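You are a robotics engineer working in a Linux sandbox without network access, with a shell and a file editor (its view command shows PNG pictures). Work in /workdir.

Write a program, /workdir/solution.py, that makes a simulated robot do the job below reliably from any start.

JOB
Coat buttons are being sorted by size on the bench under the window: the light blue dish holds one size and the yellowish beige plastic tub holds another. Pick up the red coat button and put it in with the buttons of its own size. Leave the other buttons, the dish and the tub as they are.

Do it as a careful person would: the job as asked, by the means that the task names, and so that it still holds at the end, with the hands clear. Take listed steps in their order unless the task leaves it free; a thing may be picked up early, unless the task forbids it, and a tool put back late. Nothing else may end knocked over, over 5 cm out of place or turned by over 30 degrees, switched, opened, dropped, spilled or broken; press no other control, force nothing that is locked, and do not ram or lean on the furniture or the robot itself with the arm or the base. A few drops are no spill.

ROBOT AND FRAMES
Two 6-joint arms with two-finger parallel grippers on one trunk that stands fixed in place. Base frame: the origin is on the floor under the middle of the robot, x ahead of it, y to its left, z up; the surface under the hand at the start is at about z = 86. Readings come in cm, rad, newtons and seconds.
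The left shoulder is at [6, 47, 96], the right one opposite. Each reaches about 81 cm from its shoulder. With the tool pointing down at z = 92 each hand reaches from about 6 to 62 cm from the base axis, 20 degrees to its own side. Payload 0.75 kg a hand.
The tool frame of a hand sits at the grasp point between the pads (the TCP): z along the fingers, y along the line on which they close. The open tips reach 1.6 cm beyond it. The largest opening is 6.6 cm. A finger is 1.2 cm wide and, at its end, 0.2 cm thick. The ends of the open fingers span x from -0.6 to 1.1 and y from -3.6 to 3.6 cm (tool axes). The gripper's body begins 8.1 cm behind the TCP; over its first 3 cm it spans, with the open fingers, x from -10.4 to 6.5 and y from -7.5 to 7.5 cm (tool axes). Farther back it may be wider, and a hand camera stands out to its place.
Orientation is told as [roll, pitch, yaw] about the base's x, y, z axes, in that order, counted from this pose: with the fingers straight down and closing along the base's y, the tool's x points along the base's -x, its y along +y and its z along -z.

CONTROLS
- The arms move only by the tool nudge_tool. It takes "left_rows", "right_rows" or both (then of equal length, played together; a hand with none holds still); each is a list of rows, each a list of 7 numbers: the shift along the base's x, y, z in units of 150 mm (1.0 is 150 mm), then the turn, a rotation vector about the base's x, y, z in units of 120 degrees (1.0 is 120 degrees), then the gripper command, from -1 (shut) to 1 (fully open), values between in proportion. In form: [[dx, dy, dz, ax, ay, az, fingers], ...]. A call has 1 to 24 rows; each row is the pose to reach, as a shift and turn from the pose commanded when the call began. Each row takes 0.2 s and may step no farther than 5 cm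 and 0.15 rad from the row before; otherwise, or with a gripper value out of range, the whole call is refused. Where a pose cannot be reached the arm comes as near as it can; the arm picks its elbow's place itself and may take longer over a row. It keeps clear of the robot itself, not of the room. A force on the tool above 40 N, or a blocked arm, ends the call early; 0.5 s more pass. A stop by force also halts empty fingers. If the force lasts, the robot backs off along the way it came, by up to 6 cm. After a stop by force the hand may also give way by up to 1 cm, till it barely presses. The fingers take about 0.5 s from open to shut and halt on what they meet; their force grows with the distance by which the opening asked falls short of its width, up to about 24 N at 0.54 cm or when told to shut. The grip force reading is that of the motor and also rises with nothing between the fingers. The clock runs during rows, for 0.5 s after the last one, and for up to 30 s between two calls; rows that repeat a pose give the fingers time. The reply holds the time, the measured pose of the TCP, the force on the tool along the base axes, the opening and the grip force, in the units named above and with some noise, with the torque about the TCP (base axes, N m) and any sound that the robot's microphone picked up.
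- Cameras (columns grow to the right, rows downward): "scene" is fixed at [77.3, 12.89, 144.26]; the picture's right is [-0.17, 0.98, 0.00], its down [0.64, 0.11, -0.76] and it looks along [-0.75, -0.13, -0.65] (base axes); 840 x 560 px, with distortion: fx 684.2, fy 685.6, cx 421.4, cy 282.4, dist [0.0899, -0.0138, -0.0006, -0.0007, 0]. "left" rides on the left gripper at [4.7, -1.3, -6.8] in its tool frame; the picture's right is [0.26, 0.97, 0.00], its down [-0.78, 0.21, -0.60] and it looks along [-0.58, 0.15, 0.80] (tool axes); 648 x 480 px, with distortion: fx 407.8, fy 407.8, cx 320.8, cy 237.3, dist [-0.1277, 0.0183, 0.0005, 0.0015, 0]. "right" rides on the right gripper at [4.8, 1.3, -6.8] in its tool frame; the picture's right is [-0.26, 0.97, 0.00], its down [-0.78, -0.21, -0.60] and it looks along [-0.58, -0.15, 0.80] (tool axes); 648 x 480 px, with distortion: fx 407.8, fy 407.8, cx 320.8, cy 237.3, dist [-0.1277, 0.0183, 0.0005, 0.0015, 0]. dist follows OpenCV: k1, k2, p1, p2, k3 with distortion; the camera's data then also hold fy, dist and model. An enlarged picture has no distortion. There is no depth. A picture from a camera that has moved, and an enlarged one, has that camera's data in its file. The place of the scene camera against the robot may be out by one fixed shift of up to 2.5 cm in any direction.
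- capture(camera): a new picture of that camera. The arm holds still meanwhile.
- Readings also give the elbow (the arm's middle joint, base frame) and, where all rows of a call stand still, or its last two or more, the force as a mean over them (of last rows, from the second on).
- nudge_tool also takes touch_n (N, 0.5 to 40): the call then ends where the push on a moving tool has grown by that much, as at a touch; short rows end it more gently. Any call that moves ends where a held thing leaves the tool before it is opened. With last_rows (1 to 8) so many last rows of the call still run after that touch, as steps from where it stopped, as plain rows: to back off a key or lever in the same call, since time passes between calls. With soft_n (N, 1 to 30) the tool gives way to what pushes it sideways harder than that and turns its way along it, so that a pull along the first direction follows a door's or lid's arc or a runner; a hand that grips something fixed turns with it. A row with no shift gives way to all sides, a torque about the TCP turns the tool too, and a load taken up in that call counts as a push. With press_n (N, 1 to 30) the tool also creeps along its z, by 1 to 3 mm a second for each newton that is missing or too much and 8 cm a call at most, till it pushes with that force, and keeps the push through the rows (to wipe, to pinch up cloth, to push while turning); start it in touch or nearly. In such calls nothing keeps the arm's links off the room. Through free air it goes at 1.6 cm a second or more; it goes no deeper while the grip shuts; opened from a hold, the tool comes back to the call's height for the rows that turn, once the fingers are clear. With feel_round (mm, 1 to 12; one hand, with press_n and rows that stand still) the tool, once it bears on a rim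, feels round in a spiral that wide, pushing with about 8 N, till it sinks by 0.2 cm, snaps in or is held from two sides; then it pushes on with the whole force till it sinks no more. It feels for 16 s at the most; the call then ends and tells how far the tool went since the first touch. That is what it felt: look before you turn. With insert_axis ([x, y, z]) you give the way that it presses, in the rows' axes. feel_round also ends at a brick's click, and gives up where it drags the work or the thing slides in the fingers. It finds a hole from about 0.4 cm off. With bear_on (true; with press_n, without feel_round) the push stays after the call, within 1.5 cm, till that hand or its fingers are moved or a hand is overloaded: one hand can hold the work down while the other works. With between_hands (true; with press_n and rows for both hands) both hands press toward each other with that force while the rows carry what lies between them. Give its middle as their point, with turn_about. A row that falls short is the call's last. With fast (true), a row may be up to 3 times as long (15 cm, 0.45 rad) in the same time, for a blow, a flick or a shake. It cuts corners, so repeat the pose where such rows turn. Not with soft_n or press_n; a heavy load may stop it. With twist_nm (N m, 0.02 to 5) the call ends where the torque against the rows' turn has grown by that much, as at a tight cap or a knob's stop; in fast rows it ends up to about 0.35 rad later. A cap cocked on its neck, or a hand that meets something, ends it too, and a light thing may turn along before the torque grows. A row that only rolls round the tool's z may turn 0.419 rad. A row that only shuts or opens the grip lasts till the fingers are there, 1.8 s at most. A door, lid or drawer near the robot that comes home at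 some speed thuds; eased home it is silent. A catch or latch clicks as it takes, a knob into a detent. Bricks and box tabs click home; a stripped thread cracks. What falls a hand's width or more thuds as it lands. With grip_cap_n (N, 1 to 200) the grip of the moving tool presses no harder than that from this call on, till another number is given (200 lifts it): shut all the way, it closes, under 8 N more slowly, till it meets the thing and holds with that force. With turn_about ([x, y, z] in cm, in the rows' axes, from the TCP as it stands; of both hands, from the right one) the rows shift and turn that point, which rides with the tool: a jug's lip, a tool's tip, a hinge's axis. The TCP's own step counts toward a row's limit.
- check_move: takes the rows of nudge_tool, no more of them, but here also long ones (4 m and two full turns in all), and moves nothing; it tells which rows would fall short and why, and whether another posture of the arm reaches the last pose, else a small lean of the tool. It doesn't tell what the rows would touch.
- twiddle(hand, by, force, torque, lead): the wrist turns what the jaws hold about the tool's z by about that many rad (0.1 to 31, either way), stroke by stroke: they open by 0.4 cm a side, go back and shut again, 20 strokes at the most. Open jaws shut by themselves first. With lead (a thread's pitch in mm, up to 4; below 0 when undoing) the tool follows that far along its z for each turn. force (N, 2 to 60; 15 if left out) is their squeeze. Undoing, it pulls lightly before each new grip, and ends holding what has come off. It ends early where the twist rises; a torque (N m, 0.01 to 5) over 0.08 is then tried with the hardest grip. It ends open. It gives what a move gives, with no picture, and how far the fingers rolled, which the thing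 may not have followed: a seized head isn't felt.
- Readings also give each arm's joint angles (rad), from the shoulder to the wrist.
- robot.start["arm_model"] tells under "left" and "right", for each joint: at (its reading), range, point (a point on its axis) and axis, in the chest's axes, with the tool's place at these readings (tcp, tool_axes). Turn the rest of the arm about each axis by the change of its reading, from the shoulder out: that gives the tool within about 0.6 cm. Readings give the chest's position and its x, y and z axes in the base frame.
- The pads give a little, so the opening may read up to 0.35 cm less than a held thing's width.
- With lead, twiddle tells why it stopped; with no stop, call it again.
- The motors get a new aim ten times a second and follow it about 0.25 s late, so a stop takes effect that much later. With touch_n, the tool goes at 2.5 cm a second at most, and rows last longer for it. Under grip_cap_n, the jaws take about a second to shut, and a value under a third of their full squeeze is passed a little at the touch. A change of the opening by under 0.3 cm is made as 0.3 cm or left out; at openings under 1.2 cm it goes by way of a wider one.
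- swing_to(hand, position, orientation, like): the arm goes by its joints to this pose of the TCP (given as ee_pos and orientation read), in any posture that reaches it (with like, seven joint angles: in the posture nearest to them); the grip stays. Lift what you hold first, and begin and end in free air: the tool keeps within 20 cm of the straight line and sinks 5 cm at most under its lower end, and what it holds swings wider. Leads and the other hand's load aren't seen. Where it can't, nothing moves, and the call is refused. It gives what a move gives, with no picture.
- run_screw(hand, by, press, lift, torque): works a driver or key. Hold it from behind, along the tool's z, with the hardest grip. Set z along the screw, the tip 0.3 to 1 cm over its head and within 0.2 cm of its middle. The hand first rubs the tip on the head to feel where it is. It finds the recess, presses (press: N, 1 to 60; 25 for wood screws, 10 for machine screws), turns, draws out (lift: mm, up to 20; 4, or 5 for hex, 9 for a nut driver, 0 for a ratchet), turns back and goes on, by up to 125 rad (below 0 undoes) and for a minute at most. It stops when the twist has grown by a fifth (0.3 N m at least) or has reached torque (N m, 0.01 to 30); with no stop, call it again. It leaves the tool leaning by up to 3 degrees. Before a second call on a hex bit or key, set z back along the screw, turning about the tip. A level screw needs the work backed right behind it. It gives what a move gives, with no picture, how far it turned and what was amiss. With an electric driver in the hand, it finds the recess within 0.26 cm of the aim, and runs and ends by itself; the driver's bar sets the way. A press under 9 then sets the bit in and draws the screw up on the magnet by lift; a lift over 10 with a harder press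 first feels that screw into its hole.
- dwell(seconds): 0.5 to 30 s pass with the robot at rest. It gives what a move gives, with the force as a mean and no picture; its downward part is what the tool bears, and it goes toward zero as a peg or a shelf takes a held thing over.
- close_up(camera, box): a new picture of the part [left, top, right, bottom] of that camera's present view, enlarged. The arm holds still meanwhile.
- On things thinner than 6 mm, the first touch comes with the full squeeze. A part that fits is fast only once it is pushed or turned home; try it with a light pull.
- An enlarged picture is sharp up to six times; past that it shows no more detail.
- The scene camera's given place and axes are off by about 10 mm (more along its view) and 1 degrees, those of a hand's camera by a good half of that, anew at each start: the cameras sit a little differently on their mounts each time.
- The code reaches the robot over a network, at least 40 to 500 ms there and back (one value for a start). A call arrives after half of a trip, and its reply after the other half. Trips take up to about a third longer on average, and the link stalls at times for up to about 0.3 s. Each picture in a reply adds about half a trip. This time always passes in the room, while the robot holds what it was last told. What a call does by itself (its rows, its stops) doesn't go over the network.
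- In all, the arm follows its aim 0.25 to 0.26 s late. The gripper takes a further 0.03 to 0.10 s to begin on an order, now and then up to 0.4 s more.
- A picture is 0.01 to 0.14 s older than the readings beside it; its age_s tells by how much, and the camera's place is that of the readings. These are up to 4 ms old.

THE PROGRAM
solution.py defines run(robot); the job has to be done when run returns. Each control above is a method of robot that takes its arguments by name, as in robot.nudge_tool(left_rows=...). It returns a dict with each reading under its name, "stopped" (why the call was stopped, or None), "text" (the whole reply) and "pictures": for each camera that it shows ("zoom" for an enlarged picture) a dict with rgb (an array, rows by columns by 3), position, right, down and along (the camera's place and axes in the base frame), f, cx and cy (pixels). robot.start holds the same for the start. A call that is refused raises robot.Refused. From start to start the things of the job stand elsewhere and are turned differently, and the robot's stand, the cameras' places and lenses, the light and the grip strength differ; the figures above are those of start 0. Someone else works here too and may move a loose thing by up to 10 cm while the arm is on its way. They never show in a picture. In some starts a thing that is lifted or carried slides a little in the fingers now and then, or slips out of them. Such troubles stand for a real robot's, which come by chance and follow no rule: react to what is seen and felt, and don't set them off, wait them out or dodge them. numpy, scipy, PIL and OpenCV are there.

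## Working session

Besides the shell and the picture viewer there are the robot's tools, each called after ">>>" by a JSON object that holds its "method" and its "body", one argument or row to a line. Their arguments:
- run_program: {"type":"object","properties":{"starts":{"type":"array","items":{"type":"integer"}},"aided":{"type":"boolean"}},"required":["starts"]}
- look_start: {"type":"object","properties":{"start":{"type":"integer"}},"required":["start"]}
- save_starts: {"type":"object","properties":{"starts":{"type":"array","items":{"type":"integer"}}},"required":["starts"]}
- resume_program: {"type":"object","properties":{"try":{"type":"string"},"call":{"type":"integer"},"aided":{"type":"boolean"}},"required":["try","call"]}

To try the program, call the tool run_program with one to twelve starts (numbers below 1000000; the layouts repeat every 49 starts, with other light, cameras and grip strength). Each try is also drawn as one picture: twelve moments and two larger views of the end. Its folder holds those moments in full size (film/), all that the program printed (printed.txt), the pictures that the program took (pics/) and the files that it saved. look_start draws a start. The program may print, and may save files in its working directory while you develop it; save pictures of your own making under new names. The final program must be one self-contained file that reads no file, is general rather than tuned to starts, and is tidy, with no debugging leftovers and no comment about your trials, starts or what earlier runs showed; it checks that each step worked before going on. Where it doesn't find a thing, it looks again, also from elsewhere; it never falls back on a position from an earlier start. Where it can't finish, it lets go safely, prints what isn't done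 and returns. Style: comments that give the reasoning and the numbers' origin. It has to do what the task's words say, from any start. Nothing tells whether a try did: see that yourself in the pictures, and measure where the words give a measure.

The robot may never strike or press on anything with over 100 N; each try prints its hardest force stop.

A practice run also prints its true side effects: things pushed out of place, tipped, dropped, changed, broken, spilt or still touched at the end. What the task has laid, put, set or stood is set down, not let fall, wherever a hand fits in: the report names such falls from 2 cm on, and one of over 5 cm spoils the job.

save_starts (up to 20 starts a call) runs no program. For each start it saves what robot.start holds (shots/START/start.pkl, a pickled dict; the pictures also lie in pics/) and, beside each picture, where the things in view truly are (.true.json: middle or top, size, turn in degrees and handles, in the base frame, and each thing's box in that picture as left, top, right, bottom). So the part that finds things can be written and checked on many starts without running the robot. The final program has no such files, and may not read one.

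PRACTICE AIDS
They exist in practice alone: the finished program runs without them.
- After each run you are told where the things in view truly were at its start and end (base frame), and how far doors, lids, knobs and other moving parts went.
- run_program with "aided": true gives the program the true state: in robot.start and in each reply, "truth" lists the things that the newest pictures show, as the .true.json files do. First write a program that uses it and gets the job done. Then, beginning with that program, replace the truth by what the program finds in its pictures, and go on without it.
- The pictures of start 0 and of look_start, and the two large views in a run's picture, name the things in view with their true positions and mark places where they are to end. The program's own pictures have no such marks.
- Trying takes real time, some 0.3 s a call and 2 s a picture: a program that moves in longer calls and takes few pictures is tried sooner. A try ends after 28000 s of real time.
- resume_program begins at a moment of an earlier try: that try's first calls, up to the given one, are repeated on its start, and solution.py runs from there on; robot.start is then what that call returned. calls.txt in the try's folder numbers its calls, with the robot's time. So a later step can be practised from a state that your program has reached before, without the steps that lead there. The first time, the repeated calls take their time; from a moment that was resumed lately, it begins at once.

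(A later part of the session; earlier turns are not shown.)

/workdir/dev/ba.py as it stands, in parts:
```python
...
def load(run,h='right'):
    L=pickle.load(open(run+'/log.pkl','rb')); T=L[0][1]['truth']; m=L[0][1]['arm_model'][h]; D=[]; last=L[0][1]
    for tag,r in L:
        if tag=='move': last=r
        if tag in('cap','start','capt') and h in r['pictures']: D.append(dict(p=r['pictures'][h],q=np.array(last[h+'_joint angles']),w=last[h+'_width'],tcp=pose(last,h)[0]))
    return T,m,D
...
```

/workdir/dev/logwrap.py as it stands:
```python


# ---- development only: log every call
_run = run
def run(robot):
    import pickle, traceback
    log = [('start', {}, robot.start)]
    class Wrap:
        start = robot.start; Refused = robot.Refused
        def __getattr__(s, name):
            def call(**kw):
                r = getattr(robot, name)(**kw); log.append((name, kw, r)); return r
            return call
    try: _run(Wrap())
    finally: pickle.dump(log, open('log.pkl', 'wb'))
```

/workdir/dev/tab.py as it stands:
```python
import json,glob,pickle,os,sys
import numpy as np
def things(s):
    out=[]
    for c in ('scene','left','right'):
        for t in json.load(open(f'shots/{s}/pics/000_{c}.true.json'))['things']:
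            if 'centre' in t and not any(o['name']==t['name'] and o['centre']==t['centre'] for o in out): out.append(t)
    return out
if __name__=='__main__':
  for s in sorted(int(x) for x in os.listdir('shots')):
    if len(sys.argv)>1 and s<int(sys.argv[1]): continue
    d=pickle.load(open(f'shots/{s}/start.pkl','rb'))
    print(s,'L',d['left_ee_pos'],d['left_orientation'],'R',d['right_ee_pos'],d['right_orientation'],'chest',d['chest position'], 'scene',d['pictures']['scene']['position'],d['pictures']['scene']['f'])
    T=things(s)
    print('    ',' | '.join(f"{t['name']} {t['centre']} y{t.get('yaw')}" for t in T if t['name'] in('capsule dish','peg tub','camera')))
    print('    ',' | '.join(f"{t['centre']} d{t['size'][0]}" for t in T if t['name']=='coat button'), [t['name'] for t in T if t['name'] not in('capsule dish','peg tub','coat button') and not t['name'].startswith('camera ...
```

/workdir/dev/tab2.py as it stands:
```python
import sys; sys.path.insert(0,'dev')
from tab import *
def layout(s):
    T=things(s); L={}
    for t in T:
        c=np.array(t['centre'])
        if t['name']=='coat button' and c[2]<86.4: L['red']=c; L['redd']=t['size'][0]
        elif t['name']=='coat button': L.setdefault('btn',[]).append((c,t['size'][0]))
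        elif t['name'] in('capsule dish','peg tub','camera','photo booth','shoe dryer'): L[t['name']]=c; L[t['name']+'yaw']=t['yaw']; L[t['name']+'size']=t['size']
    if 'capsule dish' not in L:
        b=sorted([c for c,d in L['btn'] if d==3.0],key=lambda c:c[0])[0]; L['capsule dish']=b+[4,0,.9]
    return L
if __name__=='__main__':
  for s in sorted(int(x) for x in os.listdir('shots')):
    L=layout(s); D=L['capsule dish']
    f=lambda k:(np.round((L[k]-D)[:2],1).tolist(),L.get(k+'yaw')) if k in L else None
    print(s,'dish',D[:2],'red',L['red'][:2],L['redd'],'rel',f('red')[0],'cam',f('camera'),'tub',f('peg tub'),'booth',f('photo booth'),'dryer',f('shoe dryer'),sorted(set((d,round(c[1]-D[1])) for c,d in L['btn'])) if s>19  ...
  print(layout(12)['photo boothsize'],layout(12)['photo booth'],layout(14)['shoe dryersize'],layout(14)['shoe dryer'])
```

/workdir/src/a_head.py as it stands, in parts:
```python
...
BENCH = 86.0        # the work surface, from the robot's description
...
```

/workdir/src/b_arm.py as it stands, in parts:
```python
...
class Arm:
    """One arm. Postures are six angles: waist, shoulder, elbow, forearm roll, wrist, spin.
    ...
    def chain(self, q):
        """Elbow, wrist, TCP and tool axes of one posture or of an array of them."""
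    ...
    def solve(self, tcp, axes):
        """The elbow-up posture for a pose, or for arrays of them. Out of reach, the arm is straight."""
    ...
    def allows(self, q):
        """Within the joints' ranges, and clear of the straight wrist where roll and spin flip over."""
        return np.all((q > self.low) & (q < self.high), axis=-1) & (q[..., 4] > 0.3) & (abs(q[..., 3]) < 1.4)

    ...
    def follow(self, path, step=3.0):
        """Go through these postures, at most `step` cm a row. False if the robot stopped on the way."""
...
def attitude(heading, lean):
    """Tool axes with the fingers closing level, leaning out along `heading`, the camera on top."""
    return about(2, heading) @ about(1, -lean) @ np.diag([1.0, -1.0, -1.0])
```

View /workdir/dev/m1.png

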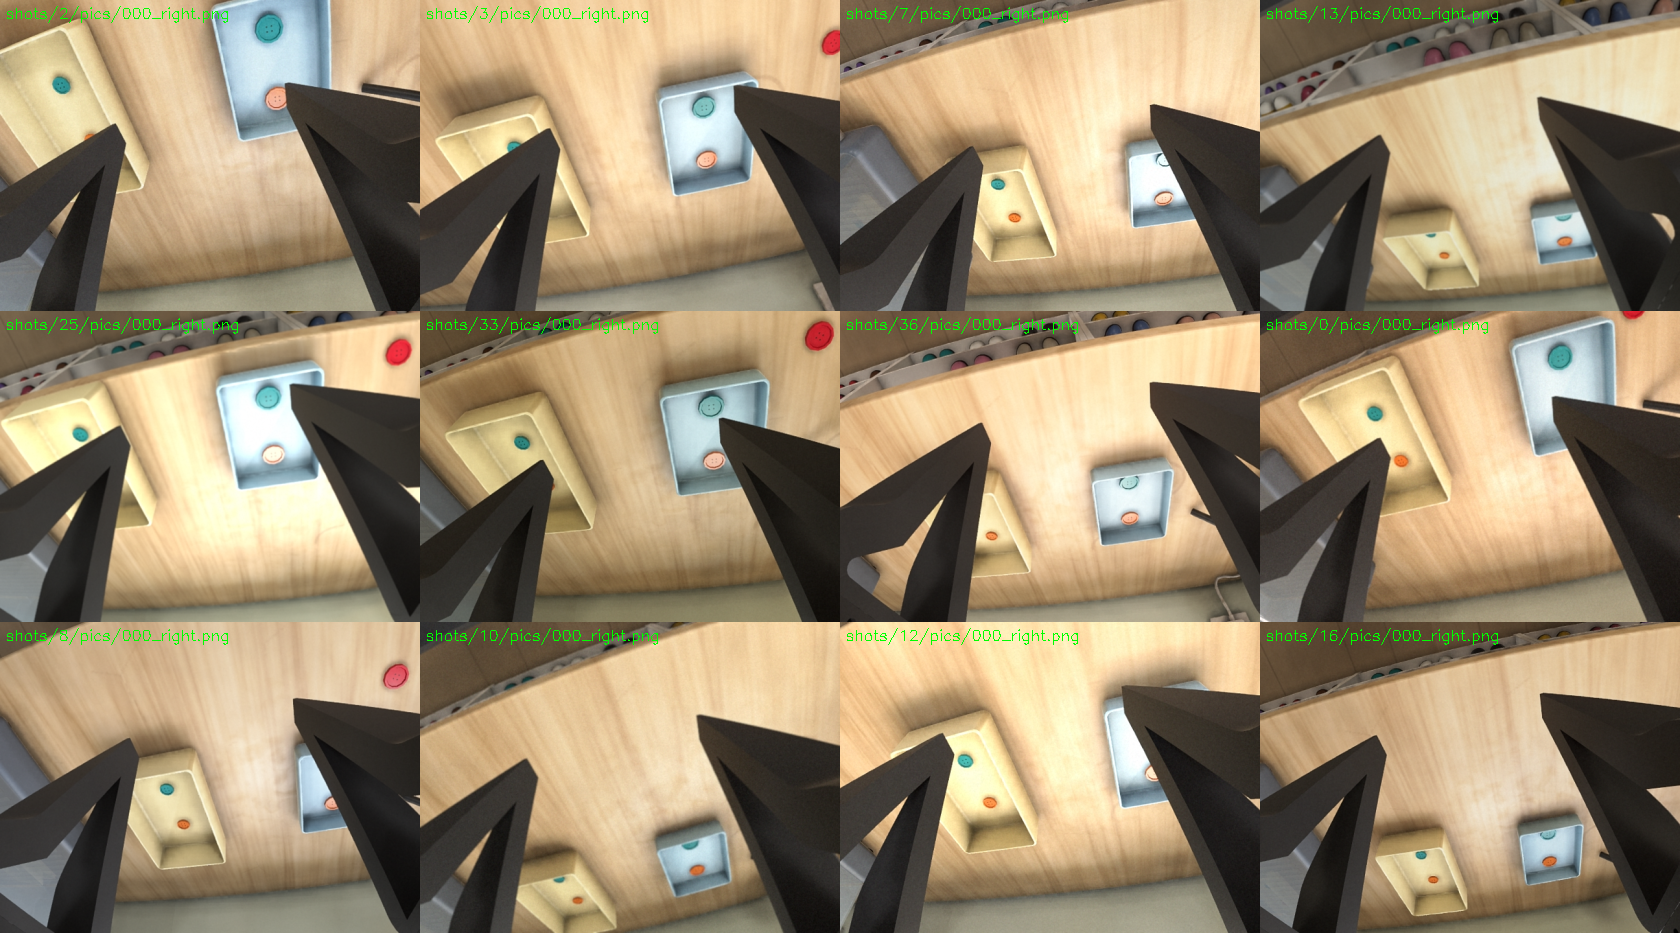

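```bash
cd /workdir; python3 dev/tab2.py | cut -c1-110 | awk '{print}' | sed -n '1,40p' | cut -d' ' -f1-16 | head -38; cat dev/exp3.py | sed -n 1,60p
```

```text
0 dish [36.8  0. ] red [29.2  9.1] 3.0 rel [-7.6, 9.1] cam ([5.0,
1 dish [42.5  0. ] red [34.5 14.7] 3.0 rel [-8.0, 14.7] cam ([5.0, 17.0],
2 dish [ 36.4 -10. ] red [23.6  1.7] 3.0 rel [-12.8, 11.7] cam ([5.0,
3 dish [45.  -8.6] red [36.1  7.5] 3.0 rel [-8.9, 16.1] cam ([5.0, 17.0],
4 dish [67.6 -5. ] red [50.5  1.7] 3.0 rel [-17.1, 6.7] cam None tub
5 dish [ 34.1 -10. ] red [24.4  5.1] 3.0 rel [-9.7, 15.1] cam ([5.0,
6 dish [48.5 -5. ] red [35.7  0.6] 3.0 rel [-12.8, 5.6] cam ([5.0, 17.0],
7 dish [55.  -5.5] red [43.8  8.1] 3.0 rel [-11.2, 13.6] cam ([5.0, 17.0],
8 dish [53.7 -5. ] red [39.5  1.7] 3.0 rel [-14.2, 6.7] cam ([5.0, 17.0],
9 dish [50.   6.1] red [38.4 11. ] 3.0 rel [-11.6, 4.9] cam ([5.0,
10 dish [61.6 -5. ] red [43.5  2.3] 3.0 rel [-18.1, 7.3] cam ([5.0, 17.0],
11 dish [ 68.1 -10. ] red [56.9  6. ] 3.0 rel [-11.2, 16.0] cam
12 dish [45.   3.4] red [27.3 18.8] 3.0 rel [-17.7, 15.4] cam ([5.0, 17.0],
13 dish [63. -5.] red [46.4  1.9] 3.0 rel [-16.6, 6.9] cam ([5.0, 17.0], 180.0)
14 dish [ 50.  -12.7] red [32.   2.9] 3.0 rel [-18.0, 15.6] cam
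16 dish [ 66.6 -10. ] red [46.7 -1.2] 3.0 rel [-19.9, 8.8] cam ([5.0, 17.0],
17 dish [46.2 -5. ] red [38.4  5.6] 3.0 rel [-7.8, 10.6] cam ([5.0, 17.0],
18 dish [ 50.  -12.3] red [33.7 -8.8] 3.0 rel [-16.3, 3.5] cam ([5.0, 17.0],
19 dish [66.4 -5. ] red [49.4 -2.6] 3.0 rel [-17.0, 2.4] cam ([5.0, 17.0], -180.0)
20 dish [46.6 -5. ] red [29.1  4.6] 3.0 rel [-17.5, 9.6] cam ([5.0, 17.0],
21 dish [55.   7.2] red [38.6 12.1] 3.0 rel [-16.4, 4.9] cam ([5.0, 17.0],
22 dish [50.5  0. ] red [40.1  5.9] 3.0 rel [-10.4, 5.9] cam ([5.0,
23 dish [64.8 -5. ] red [49.7 -2.7] 3.0 rel [-15.1, 2.3] cam ([5.0, 17.0], -180.0)
24 dish [56.5 -5. ] red [45.7  3.1] 3.0 rel [-10.8, 8.1] cam ([5.0, 17.0],
25 dish [41.3  0. ] red [34.5 14.7] 3.0 rel [-6.8, 14.7] cam ([5.0, 17.0],
26 dish [41.7 -5. ] red [33.   3.4] 3.0 rel [-8.7, 8.4] cam ([5.0,
27 dish [61.8 -5. ] red [52.   9.3] 3.0 rel [-9.8, 14.3] cam ([5.0,
28 dish [50.  -0.1] red [39.2 10.5] 3.0 rel [-10.8, 10.6] cam ([5.0, 17.0], -180.0)
29 dish [61.8 -5. ] red [51.2  8.8] 3.0 rel [-10.6, 13.8] cam ([5.0, 17.0],
30 dish [50. -3.] red [39.8 11.9] 3.0 rel [-10.2, 14.9] cam ([5.0, 17.0], -180.0) tub
31 dish [59.2  0. ] red [43.4 12.7] 3.0 rel [-15.8, 12.7] cam ([5.0, 17.0],
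32 dish [55.  -7.6] red [36.1  1.9] 3.0 rel [-18.9, 9.5] cam ([5.0, 17.0],
33 dish [41. -5.] red [31.2  6.4] 3.0 rel [-9.8, 11.4] cam ([5.0, 17.0], 180.0)
34 dish [50.  -6.4] red [34.2 -3.3] 3.0 rel [-15.8, 3.1] cam ([5.0, 17.0], -180.0)
35 dish [41.7 -5. ] red [27.8  0.1] 3.0 rel [-13.9, 5.1] cam ([5.0, 17.0],
36 dish [55.   3.5] red [45.2 18.7] 3.0 rel [-9.8, 15.2] cam ([5.0, 17.0],
64 dish [66.3 -5. ] red [56.5  7.6] 3.0 rel [-9.8, 12.6] cam None tub
[40.0, 43.5, 43.2] [ 48.3  50.  107.6] [28.0, 32.0, 7.0] [ 48.  -60.
def run(robot):
    L,R=Arm(robot,'left'),Arm(robot,'right'); out=open('out.txt','w')
    R.low[2]=.3
    tcp,axes=L.chain(L.q)[2:]
    L.follow([L.solve(np.array([10,tcp[1],tcp[2]+2]),axes),np.r_[-1.75,-.3,1.7,0,1.75,L.q[5]]])
    az=0.55; d=np.array([np.cos(az),np.sin(az),0]); S=R.shoulder*[1,1,0]
    def P(r,z,lean): return R.solve(S+r*d+z*UP,attitude(az-.25,np.radians(lean)))
    def rep(tag,q):
        r=robot.dwell(seconds=.5)
        print(tag,np.round(R.chain(R.q)[2]-R.chain(q)[2],2),np.round(R.q,2),r['right_force'],r['time_s'],file=out)
    q=P(50,115,30); R.follow([q]); rep('flip',q); R.settle(q); rep('settled',q)
    az=0.38; d=np.array([np.cos(az),np.sin(az),0])
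    az=0.75; d=np.array([np.cos(az),np.sin(az),0])
    for r in (60,66,68,68.8,69.3,69.6,66):
        q=P(r,96,35); ok=R.settle(q); rep(f'r {r} {ok}',q)
        q=P(r,94,35); ok=R.settle(q); rep(f'r {r} {ok} dn',q)
    az=0.85; d=np.array([np.cos(az),np.sin(az),0])
    for lean in (30,40,45,50):
        R.settle(P(58,94,lean)); R.settle(P(58,90,lean))
        z=90
        for k in range(16):
            z-=.25; q=P(58,z,lean); R.follow([q]); e=R.chain(R.q)[2][2]-z
            if e>.45: break
        print('lean',lean,'contact z',R.chain(R.q)[2].round(2),'tip z',(R.chain(R.q)[2]+R.chain(R.q)[3]@FINGER[0])[2].round(2),file=out)
        robot.capture(camera='right')
        R.settle(P(58,94,lean))
    out.close()
```

```bash
cd /workdir; cat > dev/exp4.py <<'E'
CRUISE=BENCH+26
def viewpoint(arm, point):
    out = (point - arm.shoulder)[:2]
    heading = np.arctan2(out[1], out[0]) + arm.side * 0.3
    ahead = np.array([np.cos(heading), np.sin(heading), 0])
    for tilt in np.radians(np.arange(0, 45, 2.5)):
        axes = attitude(heading, np.radians(20) + tilt)
        lens = axes @ [4.75, -1.26*arm.side, -6.75]
        height = CRUISE + lens[2] - BENCH
        tcp = np.r_[point[:2], CRUISE] - ahead * height * np.tan(tilt) - lens * [1, 1, 0]
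        q = arm.solve(tcp, axes)
        if arm.allows(q) and q[2]>.55: return q
    print('no view', point, q)
def run(robot):
    L,R=Arm(robot,'left'),Arm(robot,'right'); out=open('out.txt','w')
    T=robot.start['truth']
    B=[np.array(t['centre']) for t in T if t['name']=='coat button']
    red=[b for b in B if b[2]<86.4][0]; D=np.array([t['centre'] for t in T if t['name']=='capsule dish'][0])
    tcp,axes=L.chain(L.q)[2:]
    L.follow([L.solve(tcp+[-1,-1,3],axes),L.solve(np.array([10,tcp[1]-1,tcp[2]+3]),axes),np.r_[-1.75,-.3,1.7,0,1.75,L.q[5]]])
    for p in (np.array([45,-15,86.]),D+[0,-24,0],D,red):
        q=viewpoint(R,p); R.follow([q]); e=R.chain(R.q)[2]-R.chain(q)[2]; robot.capture(camera='right')
        print(p,np.round(q,2),np.round(e,2),file=out)
    out.close()
E
cat src/a_head.py src/b_arm.py dev/exp4.py dev/logwrap.py > solution.py
```

```text
(no output)
```

>>> {"method": "run_program", "body": {
  "starts": [12,25,36,64,3,5,11,6,33,21],
  "aided": true
}}

```text
start 12: the program crashed; ended at 0 s after 0 calls; force stops 0; side effects: none; picture: runs/006_start12/film.png
truly, at the start (base frame, cm): coat button middle [27.3, 18.8, 86.2], turned 21.0 degrees; capsule dish top [45.0, 3.4, 86.3], turned 0.0 degrees; camera shutter button middle [46.0, 21.4, 103.6], slid to -0.0 (shut 0.0, open 0.2); camera middle [50.0, 20.4, 94.6], turned 180.0 degrees; camera lens cap middle [50.3, 27.8, 99.2], turned to 0.0 degrees (shut 0.0, open 110.0); coat button middle [41.0, 3.4, 86.6], turned 0.0 degrees; camera power switch middle [53.5, 21.4, 103.9], turned to -7.0 degrees (shut -7.0, open 7.0); capsule dish middle [45.0, 3.4, 87.5], turned 0.0 degrees; coat button middle [41.0, -20.6, 86.6], turned 0.0 degrees; peg tub middle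 [45.0, -20.6, 88.5], turned 0.0 degrees; coat button middle [49.0, 3.4, 86.6], turned 0.0 degrees; coat button middle [49.0, -20.6, 86.6], turned 0.0 degrees; photo booth turntable middle [50.0, 50.0, 89.9], turned to -0.0 degrees (shut 0.0, open 360.0); photo booth middle [48.3, 50.0, 107.6], turned -90.0 degrees; photo booth turntable dial middle [25.5, 64.0, 89.1], turned to 0.0 degrees (shut 0.0, open 90.0)
truly, at the end (base frame, cm): coat button middle [27.3, 18.8, 86.2], turned 21.0 degrees; capsule dish top [45.0, 3.4, 86.3], turned 0.0 degrees; camera shutter button middle [46.0, 21.4, 103.6], slid to -0.0 (shut 0.0, open 0.2); camera middle [50.0, 20.4, 94.6], turned 180.0 degrees; camera lens cap middle [50.3, 27.8, 99.2], turned to 0.0 degrees (shut 0.0, open 110.0); coat button middle [41.0, 3.4, 86.6], turned 0.0 degrees; camera power switch middle [53.5, 21.4, 103.9], turned to -7.0 degrees (shut -7.0, open 7.0); capsule dish middle [45.0, 3.4, 87.5], turned 0.0 degrees; coat button middle [41.0, -20.6, 86.6], turned 0.0 degrees; peg tub middle [45.0, -20.6, 88.5], turned 0.0 degrees; coat button middle [49.0, 3.4, 86.6], turned 0.0 degrees; coat button middle [49.0, -20.6, 86.6], turned 0.0 degrees; photo booth turntable middle [50.0, 50.0, 89.9], turned to -0.0 degrees (shut 0.0, open 360.0); photo booth middle [48.3, 50.0, 107.6], turned -90.0 degrees; photo booth turntable dial middle [25.5, 64.0, 89.1], turned to 0.0 degrees (shut 0.0, open 90.0)
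truly, parts that move: camera shutter button slides from 0 (shut) to 2 (open) mm: -0 at the start, -0 to -0 on the way, -0 at the end; camera lens cap turns from 0 (shut) to 110 (open) degrees: 0 at the start, 0 to 0 on the way, 0 at the end; camera power switch turns from -7 (shut) to 7 (open) degrees: -7 at the start, -7 to -7 on the way, -7 at the end; photo booth turntable turns from 0 (shut) to 360 (open) degrees: -0 at the start, -0 to -0 on the way, -0 at the end; photo booth turntable dial turns from 0 (shut) to 90 (open) degrees: 0 at the start, 0 to 0 on the way, 0 at the end
Traceback (most recent call last):
  File "solution.py", line 246, in run
    try: _run(Wrap())
         ~~~~^^^^^^^^
  File "solution.py", line 226, in run
    red=[b for b in B if b[2]<86.4][0]; D=np.array([t['centre'] for t in T if t['name']=='capsule dish'][0])
                                                    ~^^^^^^^^^^
KeyError: 'centre'

start 25: the program crashed; ended at 0 s after 0 calls; force stops 0; side effects: none; picture: runs/006_start25/film.png
truly, at the start (base frame, cm): coat button middle [34.5, 14.7, 86.2], turned 95.0 degrees; capsule dish top [41.3, 0.0, 86.3], turned 0.0 degrees; camera shutter button middle [42.3, 18.0, 103.6], slid to -0.0 (shut 0.0, open 0.2); camera lens cap middle [46.6, 24.4, 99.2], turned to 0.0 degrees (shut 0.0, open 110.0); camera middle [46.3, 17.0, 94.6], turned -180.0 degrees; camera power switch middle [49.8, 18.0, 103.9], turned to -7.0 degrees (shut -7.0, open 7.0); coat button middle [37.3, 0.0, 86.6], turned 0.0 degrees; capsule dish middle [41.3, 0.0, 87.5], turned 0.0 degrees; coat button middle [45.3, 0.0, 86.6], turned 0.0 degrees; coat button middle [37.3, -24.0, 86.6], turned 0.0 degrees; peg tub middle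 [41.3, -24.0, 88.5], turned 0.0 degrees; coat button middle [45.3, -24.0, 86.6], turned 0.0 degrees
truly, at the end (base frame, cm): coat button middle [34.5, 14.7, 86.2], turned 95.0 degrees; capsule dish top [41.3, 0.0, 86.3], turned 0.0 degrees; camera shutter button middle [42.3, 18.0, 103.6], slid to -0.0 (shut 0.0, open 0.2); camera lens cap middle [46.6, 24.4, 99.2], turned to 0.0 degrees (shut 0.0, open 110.0); camera middle [46.3, 17.0, 94.6], turned -180.0 degrees; camera power switch middle [49.8, 18.0, 103.9], turned to -7.0 degrees (shut -7.0, open 7.0); coat button middle [37.3, 0.0, 86.6], turned 0.0 degrees; capsule dish middle [41.3, 0.0, 87.5], turned 0.0 degrees; coat button middle [45.3, 0.0, 86.6], turned 0.0 degrees; coat button middle [37.3, -24.0, 86.6], turned 0.0 degrees; peg tub middle [41.3, -24.0, 88.5], turned 0.0 degrees; coat button middle [45.3, -24.0, 86.6], turned 0.0 degrees
truly, parts that move: camera shutter button slides from 0 (shut) to 2 (open) mm: -0 at the start, -0 to -0 on the way, -0 at the end; camera lens cap turns from 0 (shut) to 110 (open) degrees: 0 at the start, 0 to 0 on the way, 0 at the end; camera power switch turns from -7 (shut) to 7 (open) degrees: -7 at the start, -7 to -7 on the way, -7 at the end
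Traceback (most recent call last):
  File "solution.py", line 246, in run
    try: _run(Wrap())
         ~~~~^^^^^^^^
  File "solution.py", line 226, in run
    red=[b for b in B if b[2]<86.4][0]; D=np.array([t['centre'] for t in T if t['name']=='capsule dish'][0])
                                                    ~^^^^^^^^^^
KeyError: 'centre'

start 36: the program crashed; ended at 0 s after 0 calls; force stops 0; side effects: none; picture: runs/006_start36/film.png
truly, at the start (base frame, cm): coat button middle [45.2, 18.7, 86.2], turned 0.0 degrees; capsule dish top [55.0, 3.5, 86.3], turned 0.0 degrees; camera shutter button middle [56.0, 21.5, 103.6], slid to -0.0 (shut 0.0, open 0.2); coat button middle [51.0, 3.5, 86.6], turned 0.0 degrees; camera middle [60.0, 20.5, 94.6], turned -180.0 degrees; camera lens cap middle [60.3, 27.9, 99.2], turned to 0.0 degrees (shut 0.0, open 110.0); capsule dish middle [55.0, 3.5, 87.5], turned 0.0 degrees; camera power switch middle [63.5, 21.5, 103.9], turned to -7.0 degrees (shut -7.0, open 7.0); coat button middle [59.0, 3.5, 86.6], turned 0.0 degrees; peg tub middle [55.0, -20.5, 88.5], turned 0.0 degrees; coat button middle [59.0, -20.5, 86.6], turned 0.0 degrees; photo booth light switch middle [36.1, 56.5, 89.1], turned to -7.0 degrees (shut -7.0, open 7.0)
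truly, at the end (base frame, cm): coat button middle [45.2, 18.7, 86.2], turned 0.0 degrees; capsule dish top [55.0, 3.5, 86.3], turned 0.0 degrees; camera shutter button middle [56.0, 21.5, 103.6], slid to -0.0 (shut 0.0, open 0.2); coat button middle [51.0, 3.5, 86.6], turned 0.0 degrees; camera middle [60.0, 20.5, 94.6], turned -180.0 degrees; camera lens cap middle [60.3, 27.9, 99.2], turned to 0.0 degrees (shut 0.0, open 110.0); capsule dish middle [55.0, 3.5, 87.5], turned 0.0 degrees; camera power switch middle [63.5, 21.5, 103.9], turned to -7.0 degrees (shut -7.0, open 7.0); coat button middle [59.0, 3.5, 86.6], turned 0.0 degrees; peg tub middle [55.0, -20.5, 88.5], turned 0.0 degrees; coat button middle [59.0, -20.5, 86.6], turned 0.0 degrees; photo booth light switch middle [36.1, 56.5, 89.1], turned to -7.0 degrees (shut -7.0, open 7.0)
truly, parts that move: camera shutter button slides from 0 (shut) to 2 (open) mm: -0 at the start, -0 to -0 on the way, -0 at the end; camera lens cap turns from 0 (shut) to 110 (open) degrees: 0 at the start, 0 to 0 on the way, 0 at the end; camera power switch turns from -7 (shut) to 7 (open) degrees: -7 at the start, -7 to -7 on the way, -7 at the end; photo booth light switch turns from -7 (shut) to 7 (open) degrees: -7 at the start, -7 to -7 on the way, -7 at the end
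Traceback (most recent call last):
  File "solution.py", line 246, in run
    try: _run(Wrap())
         ~~~~^^^^^^^^
  File "solution.py", line 226, in run
    red=[b for b in B if b[2]<86.4][0]; D=np.array([t['centre'] for t in T if t['name']=='capsule dish'][0])
                                                    ~^^^^^^^^^^
KeyError: 'centre'

start 64: the program crashed; ended at 0 s after 0 calls; force stops 0; side effects: none; picture: runs/006_start64/film.png
truly, at the start (base frame, cm): coat button middle [56.5, 7.6, 86.2], turned 5.0 degrees; capsule dish top [66.3, -5.0, 86.3], turned 0.0 degrees; camera shutter button middle [67.3, 13.0, 103.6], slid to -0.0 (shut 0.0, open 0.2); coat button middle [62.3, -5.0, 86.6], turned 0.0 degrees
truly, at the end (base frame, cm): coat button middle [56.5, 7.6, 86.2], turned 5.0 degrees; capsule dish top [66.3, -5.0, 86.3], turned 0.0 degrees; camera shutter button middle [67.3, 13.0, 103.6], slid to -0.0 (shut 0.0, open 0.2); coat button middle [62.3, -5.0, 86.6], turned 0.0 degrees
truly, parts that move: camera shutter button slides from 0 (shut) to 2 (open) mm: -0 at the start, -0 to -0 on the way, -0 at the end
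Traceback (most recent call last):
  File "solution.py", line 246, in run
    try: _run(Wrap())
         ~~~~^^^^^^^^
  File "solution.py", line 226, in run
    red=[b for b in B if b[2]<86.4][0]; D=np.array([t['centre'] for t in T if t['name']=='capsule dish'][0])
                                                    ~^^^^^^^^^^
KeyError: 'centre'

start 3: the program crashed; ended at 0 s after 0 calls; force stops 0; side effects: none; picture: runs/006_start3/film.png
truly, at the start (base frame, cm): coat button middle [36.1, 7.5, 86.2], turned -145.0 degrees; capsule dish top [45.0, -8.6, 86.3], turned 0.0 degrees; camera shutter button middle [46.0, 9.4, 103.6], slid to -0.0 (shut 0.0, open 0.2); camera middle [50.0, 8.4, 94.6], turned 180.0 degrees; camera lens cap middle [50.3, 15.8, 99.2], turned to 0.0 degrees (shut 0.0, open 110.0); coat button middle [41.0, -8.6, 86.6], turned 0.0 degrees; camera power switch middle [53.5, 9.4, 103.9], turned to -7.0 degrees (shut -7.0, open 7.0); capsule dish middle [45.0, -8.6, 87.5], turned 0.0 degrees; coat button middle [41.0, -32.6, 86.6], turned 0.0 degrees; coat button middle [49.0, -8.6, 86.6], turned 0.0 degrees; peg tub middle [45.0, -32.6, 88.5], turned 0.0 degrees; photo booth turntable middle [50.0, 40.0, 89.9], turned to -0.0 degrees (shut 0.0, open 360.0); photo booth middle [48.3, 40.0, 107.6], turned -90.0 degrees
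truly, at the end (base frame, cm): coat button middle [36.1, 7.5, 86.2], turned -145.0 degrees; capsule dish top [45.0, -8.6, 86.3], turned 0.0 degrees; camera shutter button middle [46.0, 9.4, 103.6], slid to -0.0 (shut 0.0, open 0.2); camera middle [50.0, 8.4, 94.6], turned 180.0 degrees; camera lens cap middle [50.3, 15.8, 99.2], turned to 0.0 degrees (shut 0.0, open 110.0); coat button middle [41.0, -8.6, 86.6], turned 0.0 degrees; camera power switch middle [53.5, 9.4, 103.9], turned to -7.0 degrees (shut -7.0, open 7.0); capsule dish middle [45.0, -8.6, 87.5], turned 0.0 degrees; coat button middle [41.0, -32.6, 86.6], turned 0.0 degrees; coat button middle [49.0, -8.6, 86.6], turned 0.0 degrees; peg tub middle [45.0, -32.6, 88.5], turned 0.0 degrees; photo booth turntable middle [50.0, 40.0, 89.9], turned to -0.0 degrees (shut 0.0, open 360.0); photo booth middle [48.3, 40.0, 107.6], turned -90.0 degrees
truly, parts that move: camera shutter button slides from 0 (shut) to 2 (open) mm: -0 at the start, -0 to -0 on the way, -0 at the end; camera lens cap turns from 0 (shut) to 110 (open) degrees: 0 at the start, 0 to 0 on the way, 0 at the end; camera power switch turns from -7 (shut) to 7 (open) degrees: -7 at the start, -7 to -7 on the way, -7 at the end; photo booth turntable turns from 0 (shut) to 360 (open) degrees: -0 at the start, -0 to -0 on the way, -0 at the end
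Traceback (most recent call last):
  File "solution.py", line 246, in run
    try: _run(Wrap())
         ~~~~^^^^^^^^
  File "solution.py", line 226, in run
    red=[b for b in B if b[2]<86.4][0]; D=np.array([t['centre'] for t in T if t['name']=='capsule dish'][0])
                                                    ~^^^^^^^^^^
KeyError: 'centre'

start 5: the program crashed; ended at 0 s after 0 calls; force stops 0; side effects: none; picture: runs/006_start5/film.png
truly, at the start (base frame, cm): coat button middle [24.4, 5.1, 86.2], turned -56.0 degrees; capsule dish top [34.1, -10.0, 86.3], turned 0.0 degrees; camera shutter button middle [35.1, 8.0, 103.6], slid to -0.0 (shut 0.0, open 0.2); camera middle [39.1, 7.0, 94.6], turned -180.0 degrees; camera lens cap middle [39.4, 14.4, 99.2], turned to 0.0 degrees (shut 0.0, open 110.0); camera power switch middle [42.6, 8.0, 103.9], turned to -7.0 degrees (shut -7.0, open 7.0); coat button middle [30.1, -10.0, 86.6], turned 0.0 degrees; capsule dish middle [34.1, -10.0, 87.5], turned 0.0 degrees; coat button middle [38.1, -10.0, 86.6], turned 0.0 degrees; peg tub middle [34.1, -34.0, 88.5], turned 0.0 degrees; coat button middle [30.1, -34.0, 86.6], turned 0.0 degrees; coat button middle [38.1, -34.0, 86.6], turned 0.0 degrees
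truly, at the end (base frame, cm): coat button middle [24.4, 5.1, 86.2], turned -56.0 degrees; capsule dish top [34.1, -10.0, 86.3], turned 0.0 degrees; camera shutter button middle [35.1, 8.0, 103.6], slid to -0.0 (shut 0.0, open 0.2); camera middle [39.1, 7.0, 94.6], turned -180.0 degrees; camera lens cap middle [39.4, 14.4, 99.2], turned to 0.0 degrees (shut 0.0, open 110.0); camera power switch middle [42.6, 8.0, 103.9], turned to -7.0 degrees (shut -7.0, open 7.0); coat button middle [30.1, -10.0, 86.6], turned 0.0 degrees; capsule dish middle [34.1, -10.0, 87.5], turned 0.0 degrees; coat button middle [38.1, -10.0, 86.6], turned 0.0 degrees; peg tub middle [34.1, -34.0, 88.5], turned 0.0 degrees; coat button middle [30.1, -34.0, 86.6], turned 0.0 degrees; coat button middle [38.1, -34.0, 86.6], turned 0.0 degrees
truly, parts that move: camera shutter button slides from 0 (shut) to 2 (open) mm: -0 at the start, -0 to -0 on the way, -0 at the end; camera lens cap turns from 0 (shut) to 110 (open) degrees: 0 at the start, 0 to 0 on the way, 0 at the end; camera power switch turns from -7 (shut) to 7 (open) degrees: -7 at the start, -7 to -7 on the way, -7 at the end
Traceback (most recent call last):
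  File "solution.py", line 246, in run
    try: _run(Wrap())
         ~~~~^^^^^^^^
  File "solution.py", line 226, in run
    red=[b for b in B if b[2]<86.4][0]; D=np.array([t['centre'] for t in T if t['name']=='capsule dish'][0])
                                                    ~^^^^^^^^^^
KeyError: 'centre'

start 11: the program crashed; ended at 0 s after 0 calls; force stops 0; side effects: none; picture: runs/006_start11/film.png
truly, at the start (base frame, cm): coat button middle [56.9, 6.0, 86.2], turned 88.0 degrees; capsule dish top [68.1, -10.0, 86.3], turned 0.0 degrees; coat button middle [64.1, -10.0, 86.6], turned 0.0 degrees; camera shutter button middle [69.1, 8.0, 103.6], slid to -0.0 (shut 0.0, open 0.2)
truly, at the end (base frame, cm): coat button middle [56.9, 6.0, 86.2], turned 88.0 degrees; capsule dish top [68.1, -10.0, 86.3], turned 0.0 degrees; coat button middle [64.1, -10.0, 86.6], turned 0.0 degrees; camera shutter button middle [69.1, 8.0, 103.6], slid to -0.0 (shut 0.0, open 0.2)
truly, parts that move: camera shutter button slides from 0 (shut) to 2 (open) mm: -0 at the start, -0 to -0 on the way, -0 at the end
Traceback (most recent call last):
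  File "solution.py", line 246, in run
    try: _run(Wrap())
         ~~~~^^^^^^^^
  File "solution.py", line 226, in run
    red=[b for b in B if b[2]<86.4][0]; D=np.array([t['centre'] for t in T if t['name']=='capsule dish'][0])
                                                    ~^^^^^^^^^^
KeyError: 'centre'

start 6: the program crashed; ended at 0 s after 0 calls; force stops 0; side effects: none; picture: runs/006_start6/film.png
truly, at the start (base frame, cm): coat button middle [35.7, 0.6, 86.2], turned -107.0 degrees; capsule dish top [48.5, -5.0, 86.3], turned 0.0 degrees; camera shutter button middle [49.5, 13.0, 103.6], slid to -0.0 (shut 0.0, open 0.2); coat button middle [44.5, -29.0, 86.6], turned 0.0 degrees; coat button middle [44.5, -5.0, 86.6], turned 0.0 degrees; camera middle [53.5, 12.0, 94.6], turned -180.0 degrees; peg tub middle [48.5, -29.0, 88.5], turned 0.0 degrees; camera lens cap middle [53.8, 19.4, 99.2], turned to 0.0 degrees (shut 0.0, open 110.0); camera power switch middle [57.0, 13.0, 103.9], turned to -7.0 degrees (shut -7.0, open 7.0); capsule dish middle [48.5, -5.0, 87.5], turned 0.0 degrees; coat button middle [52.5, -29.0, 86.6], turned 0.0 degrees; coat button middle [52.5, -5.0, 86.6], turned 0.0 degrees; shoe dryer air dial middle [36.0, -51.5, 89.7], turned to 0.0 degrees (shut 0.0, open 90.0)
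truly, at the end (base frame, cm): coat button middle [35.7, 0.6, 86.2], turned -107.0 degrees; capsule dish top [48.5, -5.0, 86.3], turned 0.0 degrees; camera shutter button middle [49.5, 13.0, 103.6], slid to -0.0 (shut 0.0, open 0.2); coat button middle [44.5, -29.0, 86.6], turned 0.0 degrees; coat button middle [44.5, -5.0, 86.6], turned 0.0 degrees; camera middle [53.5, 12.0, 94.6], turned -180.0 degrees; peg tub middle [48.5, -29.0, 88.5], turned 0.0 degrees; camera lens cap middle [53.8, 19.4, 99.2], turned to 0.0 degrees (shut 0.0, open 110.0); camera power switch middle [57.0, 13.0, 103.9], turned to -7.0 degrees (shut -7.0, open 7.0); capsule dish middle [48.5, -5.0, 87.5], turned 0.0 degrees; coat button middle [52.5, -29.0, 86.6], turned 0.0 degrees; coat button middle [52.5, -5.0, 86.6], turned 0.0 degrees; shoe dryer air dial middle [36.0, -51.5, 89.7], turned to 0.0 degrees (shut 0.0, open 90.0)
truly, parts that move: camera shutter button slides from 0 (shut) to 2 (open) mm: -0 at the start, -0 to -0 on the way, -0 at the end; camera lens cap turns from 0 (shut) to 110 (open) degrees: 0 at the start, 0 to 0 on the way, 0 at the end; camera power switch turns from -7 (shut) to 7 (open) degrees: -7 at the start, -7 to -7 on the way, -7 at the end; shoe dryer air dial turns from 0 (shut) to 90 (open) degrees: 0 at the start, 0 to 0 on the way, 0 at the end
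Traceback (most recent call last):
  File "solution.py", line 246, in run
    try: _run(Wrap())
         ~~~~^^^^^^^^
  File "solution.py", line 226, in run
    red=[b for b in B if b[2]<86.4][0]; D=np.array([t['centre'] for t in T if t['name']=='capsule dish'][0])
                                                    ~^^^^^^^^^^
KeyError: 'centre'

start 33: the program crashed; ended at 0 s after 0 calls; force stops 0; side effects: none; picture: runs/006_start33/film.png
truly, at the start (base frame, cm): coat button middle [31.2, 6.4, 86.2], turned 148.0 degrees; capsule dish top [41.0, -5.0, 86.3], turned 0.0 degrees; camera shutter button middle [42.0, 13.0, 103.6], slid to -0.0 (shut 0.0, open 0.2); camera middle [46.0, 12.0, 94.6], turned 180.0 degrees; camera lens cap middle [46.3, 19.4, 99.2], turned to 0.0 degrees (shut 0.0, open 110.0); camera power switch middle [49.5, 13.0, 103.9], turned to -7.0 degrees (shut -7.0, open 7.0); coat button middle [37.0, -5.0, 86.6], turned 0.0 degrees; capsule dish middle [41.0, -5.0, 87.5], turned 0.0 degrees; coat button middle [45.0, -5.0, 86.6], turned 0.0 degrees; coat button middle [37.0, -29.0, 86.6], turned 0.0 degrees; peg tub middle [41.0, -29.0, 88.5], turned 0.0 degrees; coat button middle [45.0, -29.0, 86.6], turned 0.0 degrees
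truly, at the end (base frame, cm): coat button middle [31.2, 6.4, 86.2], turned 148.0 degrees; capsule dish top [41.0, -5.0, 86.3], turned 0.0 degrees; camera shutter button middle [42.0, 13.0, 103.6], slid to -0.0 (shut 0.0, open 0.2); camera middle [46.0, 12.0, 94.6], turned 180.0 degrees; camera lens cap middle [46.3, 19.4, 99.2], turned to 0.0 degrees (shut 0.0, open 110.0); camera power switch middle [49.5, 13.0, 103.9], turned to -7.0 degrees (shut -7.0, open 7.0); coat button middle [37.0, -5.0, 86.6], turned 0.0 degrees; capsule dish middle [41.0, -5.0, 87.5], turned 0.0 degrees; coat button middle [45.0, -5.0, 86.6], turned 0.0 degrees; coat button middle [37.0, -29.0, 86.6], turned 0.0 degrees; peg tub middle [41.0, -29.0, 88.5], turned 0.0 degrees; coat button middle [45.0, -29.0, 86.6], turned 0.0 degrees
truly, parts that move: camera shutter button slides from 0 (shut) to 2 (open) mm: -0 at the start, -0 to -0 on the way, -0 at the end; camera lens cap turns from 0 (shut) to 110 (open) degrees: 0 at the start, 0 to 0 on the way, 0 at the end; camera power switch turns from -7 (shut) to 7 (open) degrees: -7 at the start, -7 to -7 on the way, -7 at the end
Traceback (most recent call last):
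  File "solution.py", line 246, in run
    try: _run(Wrap())
         ~~~~^^^^^^^^
  File "solution.py", line 226, in run
    red=[b for b in B if b[2]<86.4][0]; D=np.array([t['centre'] for t in T if t['name']=='capsule dish'][0])
                                                    ~^^^^^^^^^^
KeyError: 'centre'

start 21: the program crashed; ended at 0 s after 0 calls; force stops 0; side effects: none; picture: runs/006_start21/film.png
truly, at the start (base frame, cm): coat button middle [38.6, 12.1, 86.2], turned 169.0 degrees; capsule dish top [55.0, 7.2, 86.3], turned 0.0 degrees; camera shutter button middle [56.0, 25.2, 103.6], slid to -0.0 (shut 0.0, open 0.2); camera middle [60.0, 24.2, 94.6], turned -180.0 degrees; camera lens cap middle [60.3, 31.6, 99.2], turned to 0.0 degrees (shut 0.0, open 110.0); camera power switch middle [63.5, 25.2, 103.9], turned to -7.0 degrees (shut -7.0, open 7.0); coat button middle [51.0, 7.2, 86.6], turned 0.0 degrees; capsule dish middle [55.0, 7.2, 87.5], turned 0.0 degrees; coat button middle [51.0, -16.8, 86.6], turned 0.0 degrees; coat button middle [59.0, 7.2, 86.6], turned 0.0 degrees; peg tub middle [55.0, -16.8, 88.5], turned 0.0 degrees; coat button middle [59.0, -16.8, 86.6], turned 0.0 degrees; shoe dryer air dial middle [36.0, -46.5, 89.7], turned to 0.0 degrees (shut 0.0, open 90.0)
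truly, at the end (base frame, cm): coat button middle [38.6, 12.1, 86.2], turned 169.0 degrees; capsule dish top [55.0, 7.2, 86.3], turned 0.0 degrees; camera shutter button middle [56.0, 25.2, 103.6], slid to -0.0 (shut 0.0, open 0.2); camera middle [60.0, 24.2, 94.6], turned -180.0 degrees; camera lens cap middle [60.3, 31.6, 99.2], turned to 0.0 degrees (shut 0.0, open 110.0); camera power switch middle [63.5, 25.2, 103.9], turned to -7.0 degrees (shut -7.0, open 7.0); coat button middle [51.0, 7.2, 86.6], turned 0.0 degrees; capsule dish middle [55.0, 7.2, 87.5], turned 0.0 degrees; coat button middle [51.0, -16.8, 86.6], turned 0.0 degrees; coat button middle [59.0, 7.2, 86.6], turned 0.0 degrees; peg tub middle [55.0, -16.8, 88.5], turned 0.0 degrees; coat button middle [59.0, -16.8, 86.6], turned 0.0 degrees; shoe dryer air dial middle [36.0, -46.5, 89.7], turned to 0.0 degrees (shut 0.0, open 90.0)
truly, parts that move: camera shutter button slides from 0 (shut) to 2 (open) mm: -0 at the start, -0 to -0 on the way, -0 at the end; camera lens cap turns from 0 (shut) to 110 (open) degrees: 0 at the start, 0 to 0 on the way, 0 at the end; camera power switch turns from -7 (shut) to 7 (open) degrees: -7 at the start, -7 to -7 on the way, -7 at the end; shoe dryer air dial turns from 0 (shut) to 90 (open) degrees: 0 at the start, 0 to 0 on the way, 0 at the end
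Traceback (most recent call last):
  File "solution.py", line 246, in run
    try: _run(Wrap())
         ~~~~^^^^^^^^
  File "solution.py", line 226, in run
    red=[b for b in B if b[2]<86.4][0]; D=np.array([t['centre'] for t in T if t['name']=='capsule dish'][0])
                                                    ~^^^^^^^^^^
KeyError: 'centre'
```

```bash
cd /workdir; sed -i "s/D=np.array(\[t\['centre'\] for t in T if t\['name'\]=='capsule dish'\]\[0\])/D=np.array([t.get('centre',t.get('top')) for t in T if t['name']=='capsule dish'][0])/" dev/exp4.py; python3 -c "
import json;print([t for t in json.load(open('shots/64/pics/000_scene.true.json'))['things'] if 'dish' in t['name']])"; cat src/a_head.py src/b_arm.py dev/exp4.py dev/logwrap.py > solution.py; grep -n "D=np" solution.py; rm -rf runs/006*
```

```text
[{'name': 'capsule dish', 'top': [66.3, -5.0, 86.3], 'size': [13.0, 9.0], 'yaw': 0.0}]
226:    red=[b for b in B if b[2]<86.4][0]; D=np.array([t.get('centre',t.get('top')) for t in T if t['name']=='capsule dish'][0])
```

>>> {"method": "run_program", "body": {
  "starts": [12],
  "aided": true
}}

```text
start 12: the program ran to its end; ended at 19 s after 10 calls; force stops 0; side effects: none; picture: runs/007_start12/film.png
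truly, at the start (base frame, cm): coat button middle [27.3, 18.8, 86.2], turned 21.0 degrees; capsule dish top [45.0, 3.4, 86.3], turned 0.0 degrees; camera shutter button middle [46.0, 21.4, 103.6], slid to -0.0 (shut 0.0, open 0.2); camera middle [50.0, 20.4, 94.6], turned 180.0 degrees; camera lens cap middle [50.3, 27.8, 99.2], turned to 0.0 degrees (shut 0.0, open 110.0); coat button middle [41.0, 3.4, 86.6], turned 0.0 degrees; camera power switch middle [53.5, 21.4, 103.9], turned to -7.0 degrees (shut -7.0, open 7.0); capsule dish middle [45.0, 3.4, 87.5], turned 0.0 degrees; coat button middle [41.0, -20.6, 86.6], turned 0.0 degrees; peg tub middle [45.0, -20.6, 88.5], turned 0.0 degrees; coat button middle [49.0, 3.4, 86.6], turned 0.0 degrees; coat button middle [49.0, -20.6, 86.6], turned 0.0 degrees; photo booth turntable middle [50.0, 50.0, 89.9], turned to -0.0 degrees (shut 0.0, open 360.0); photo booth middle [48.3, 50.0, 107.6], turned -90.0 degrees; photo booth turntable dial middle [25.5, 64.0, 89.1], turned to 0.0 degrees (shut 0.0, open 90.0)
truly, at the end (base frame, cm): coat button middle [27.3, 18.8, 86.2], turned 21.0 degrees; capsule dish top [45.0, 3.4, 86.3], turned 0.0 degrees; camera shutter button middle [46.0, 21.4, 103.6], slid to -0.0 (shut 0.0, open 0.2); coat button middle [41.0, 3.4, 86.6], turned 0.0 degrees; camera middle [50.0, 20.4, 94.6], turned 180.0 degrees; capsule dish middle [45.0, 3.4, 87.5], turned 0.0 degrees; camera power switch middle [53.5, 21.4, 103.9], turned to -7.0 degrees (shut -7.0, open 7.0); camera lens cap middle [50.3, 27.8, 99.2], turned to 0.0 degrees (shut 0.0, open 110.0); coat button middle [49.0, 3.4, 86.6], turned 0.0 degrees; coat button middle [41.0, -20.6, 86.6], turned 0.0 degrees
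truly, parts that move: camera shutter button slides from 0 (shut) to 2 (open) mm: -0 at the start, -0 to -0 on the way, -0 at the end; camera lens cap turns from 0 (shut) to 110 (open) degrees: 0 at the start, 0 to 0 on the way, 0 at the end; camera power switch turns from -7 (shut) to 7 (open) degrees: -7 at the start, -7 to -7 on the way, -7 at the end; photo booth turntable turns from 0 (shut) to 360 (open) degrees: -0 at the start, -0 to -0 on the way, -0 at the end; photo booth turntable dial turns from 0 (shut) to 90 (open) degrees: 0 at the start, 0 to 0 on the way, 0 at the end
```

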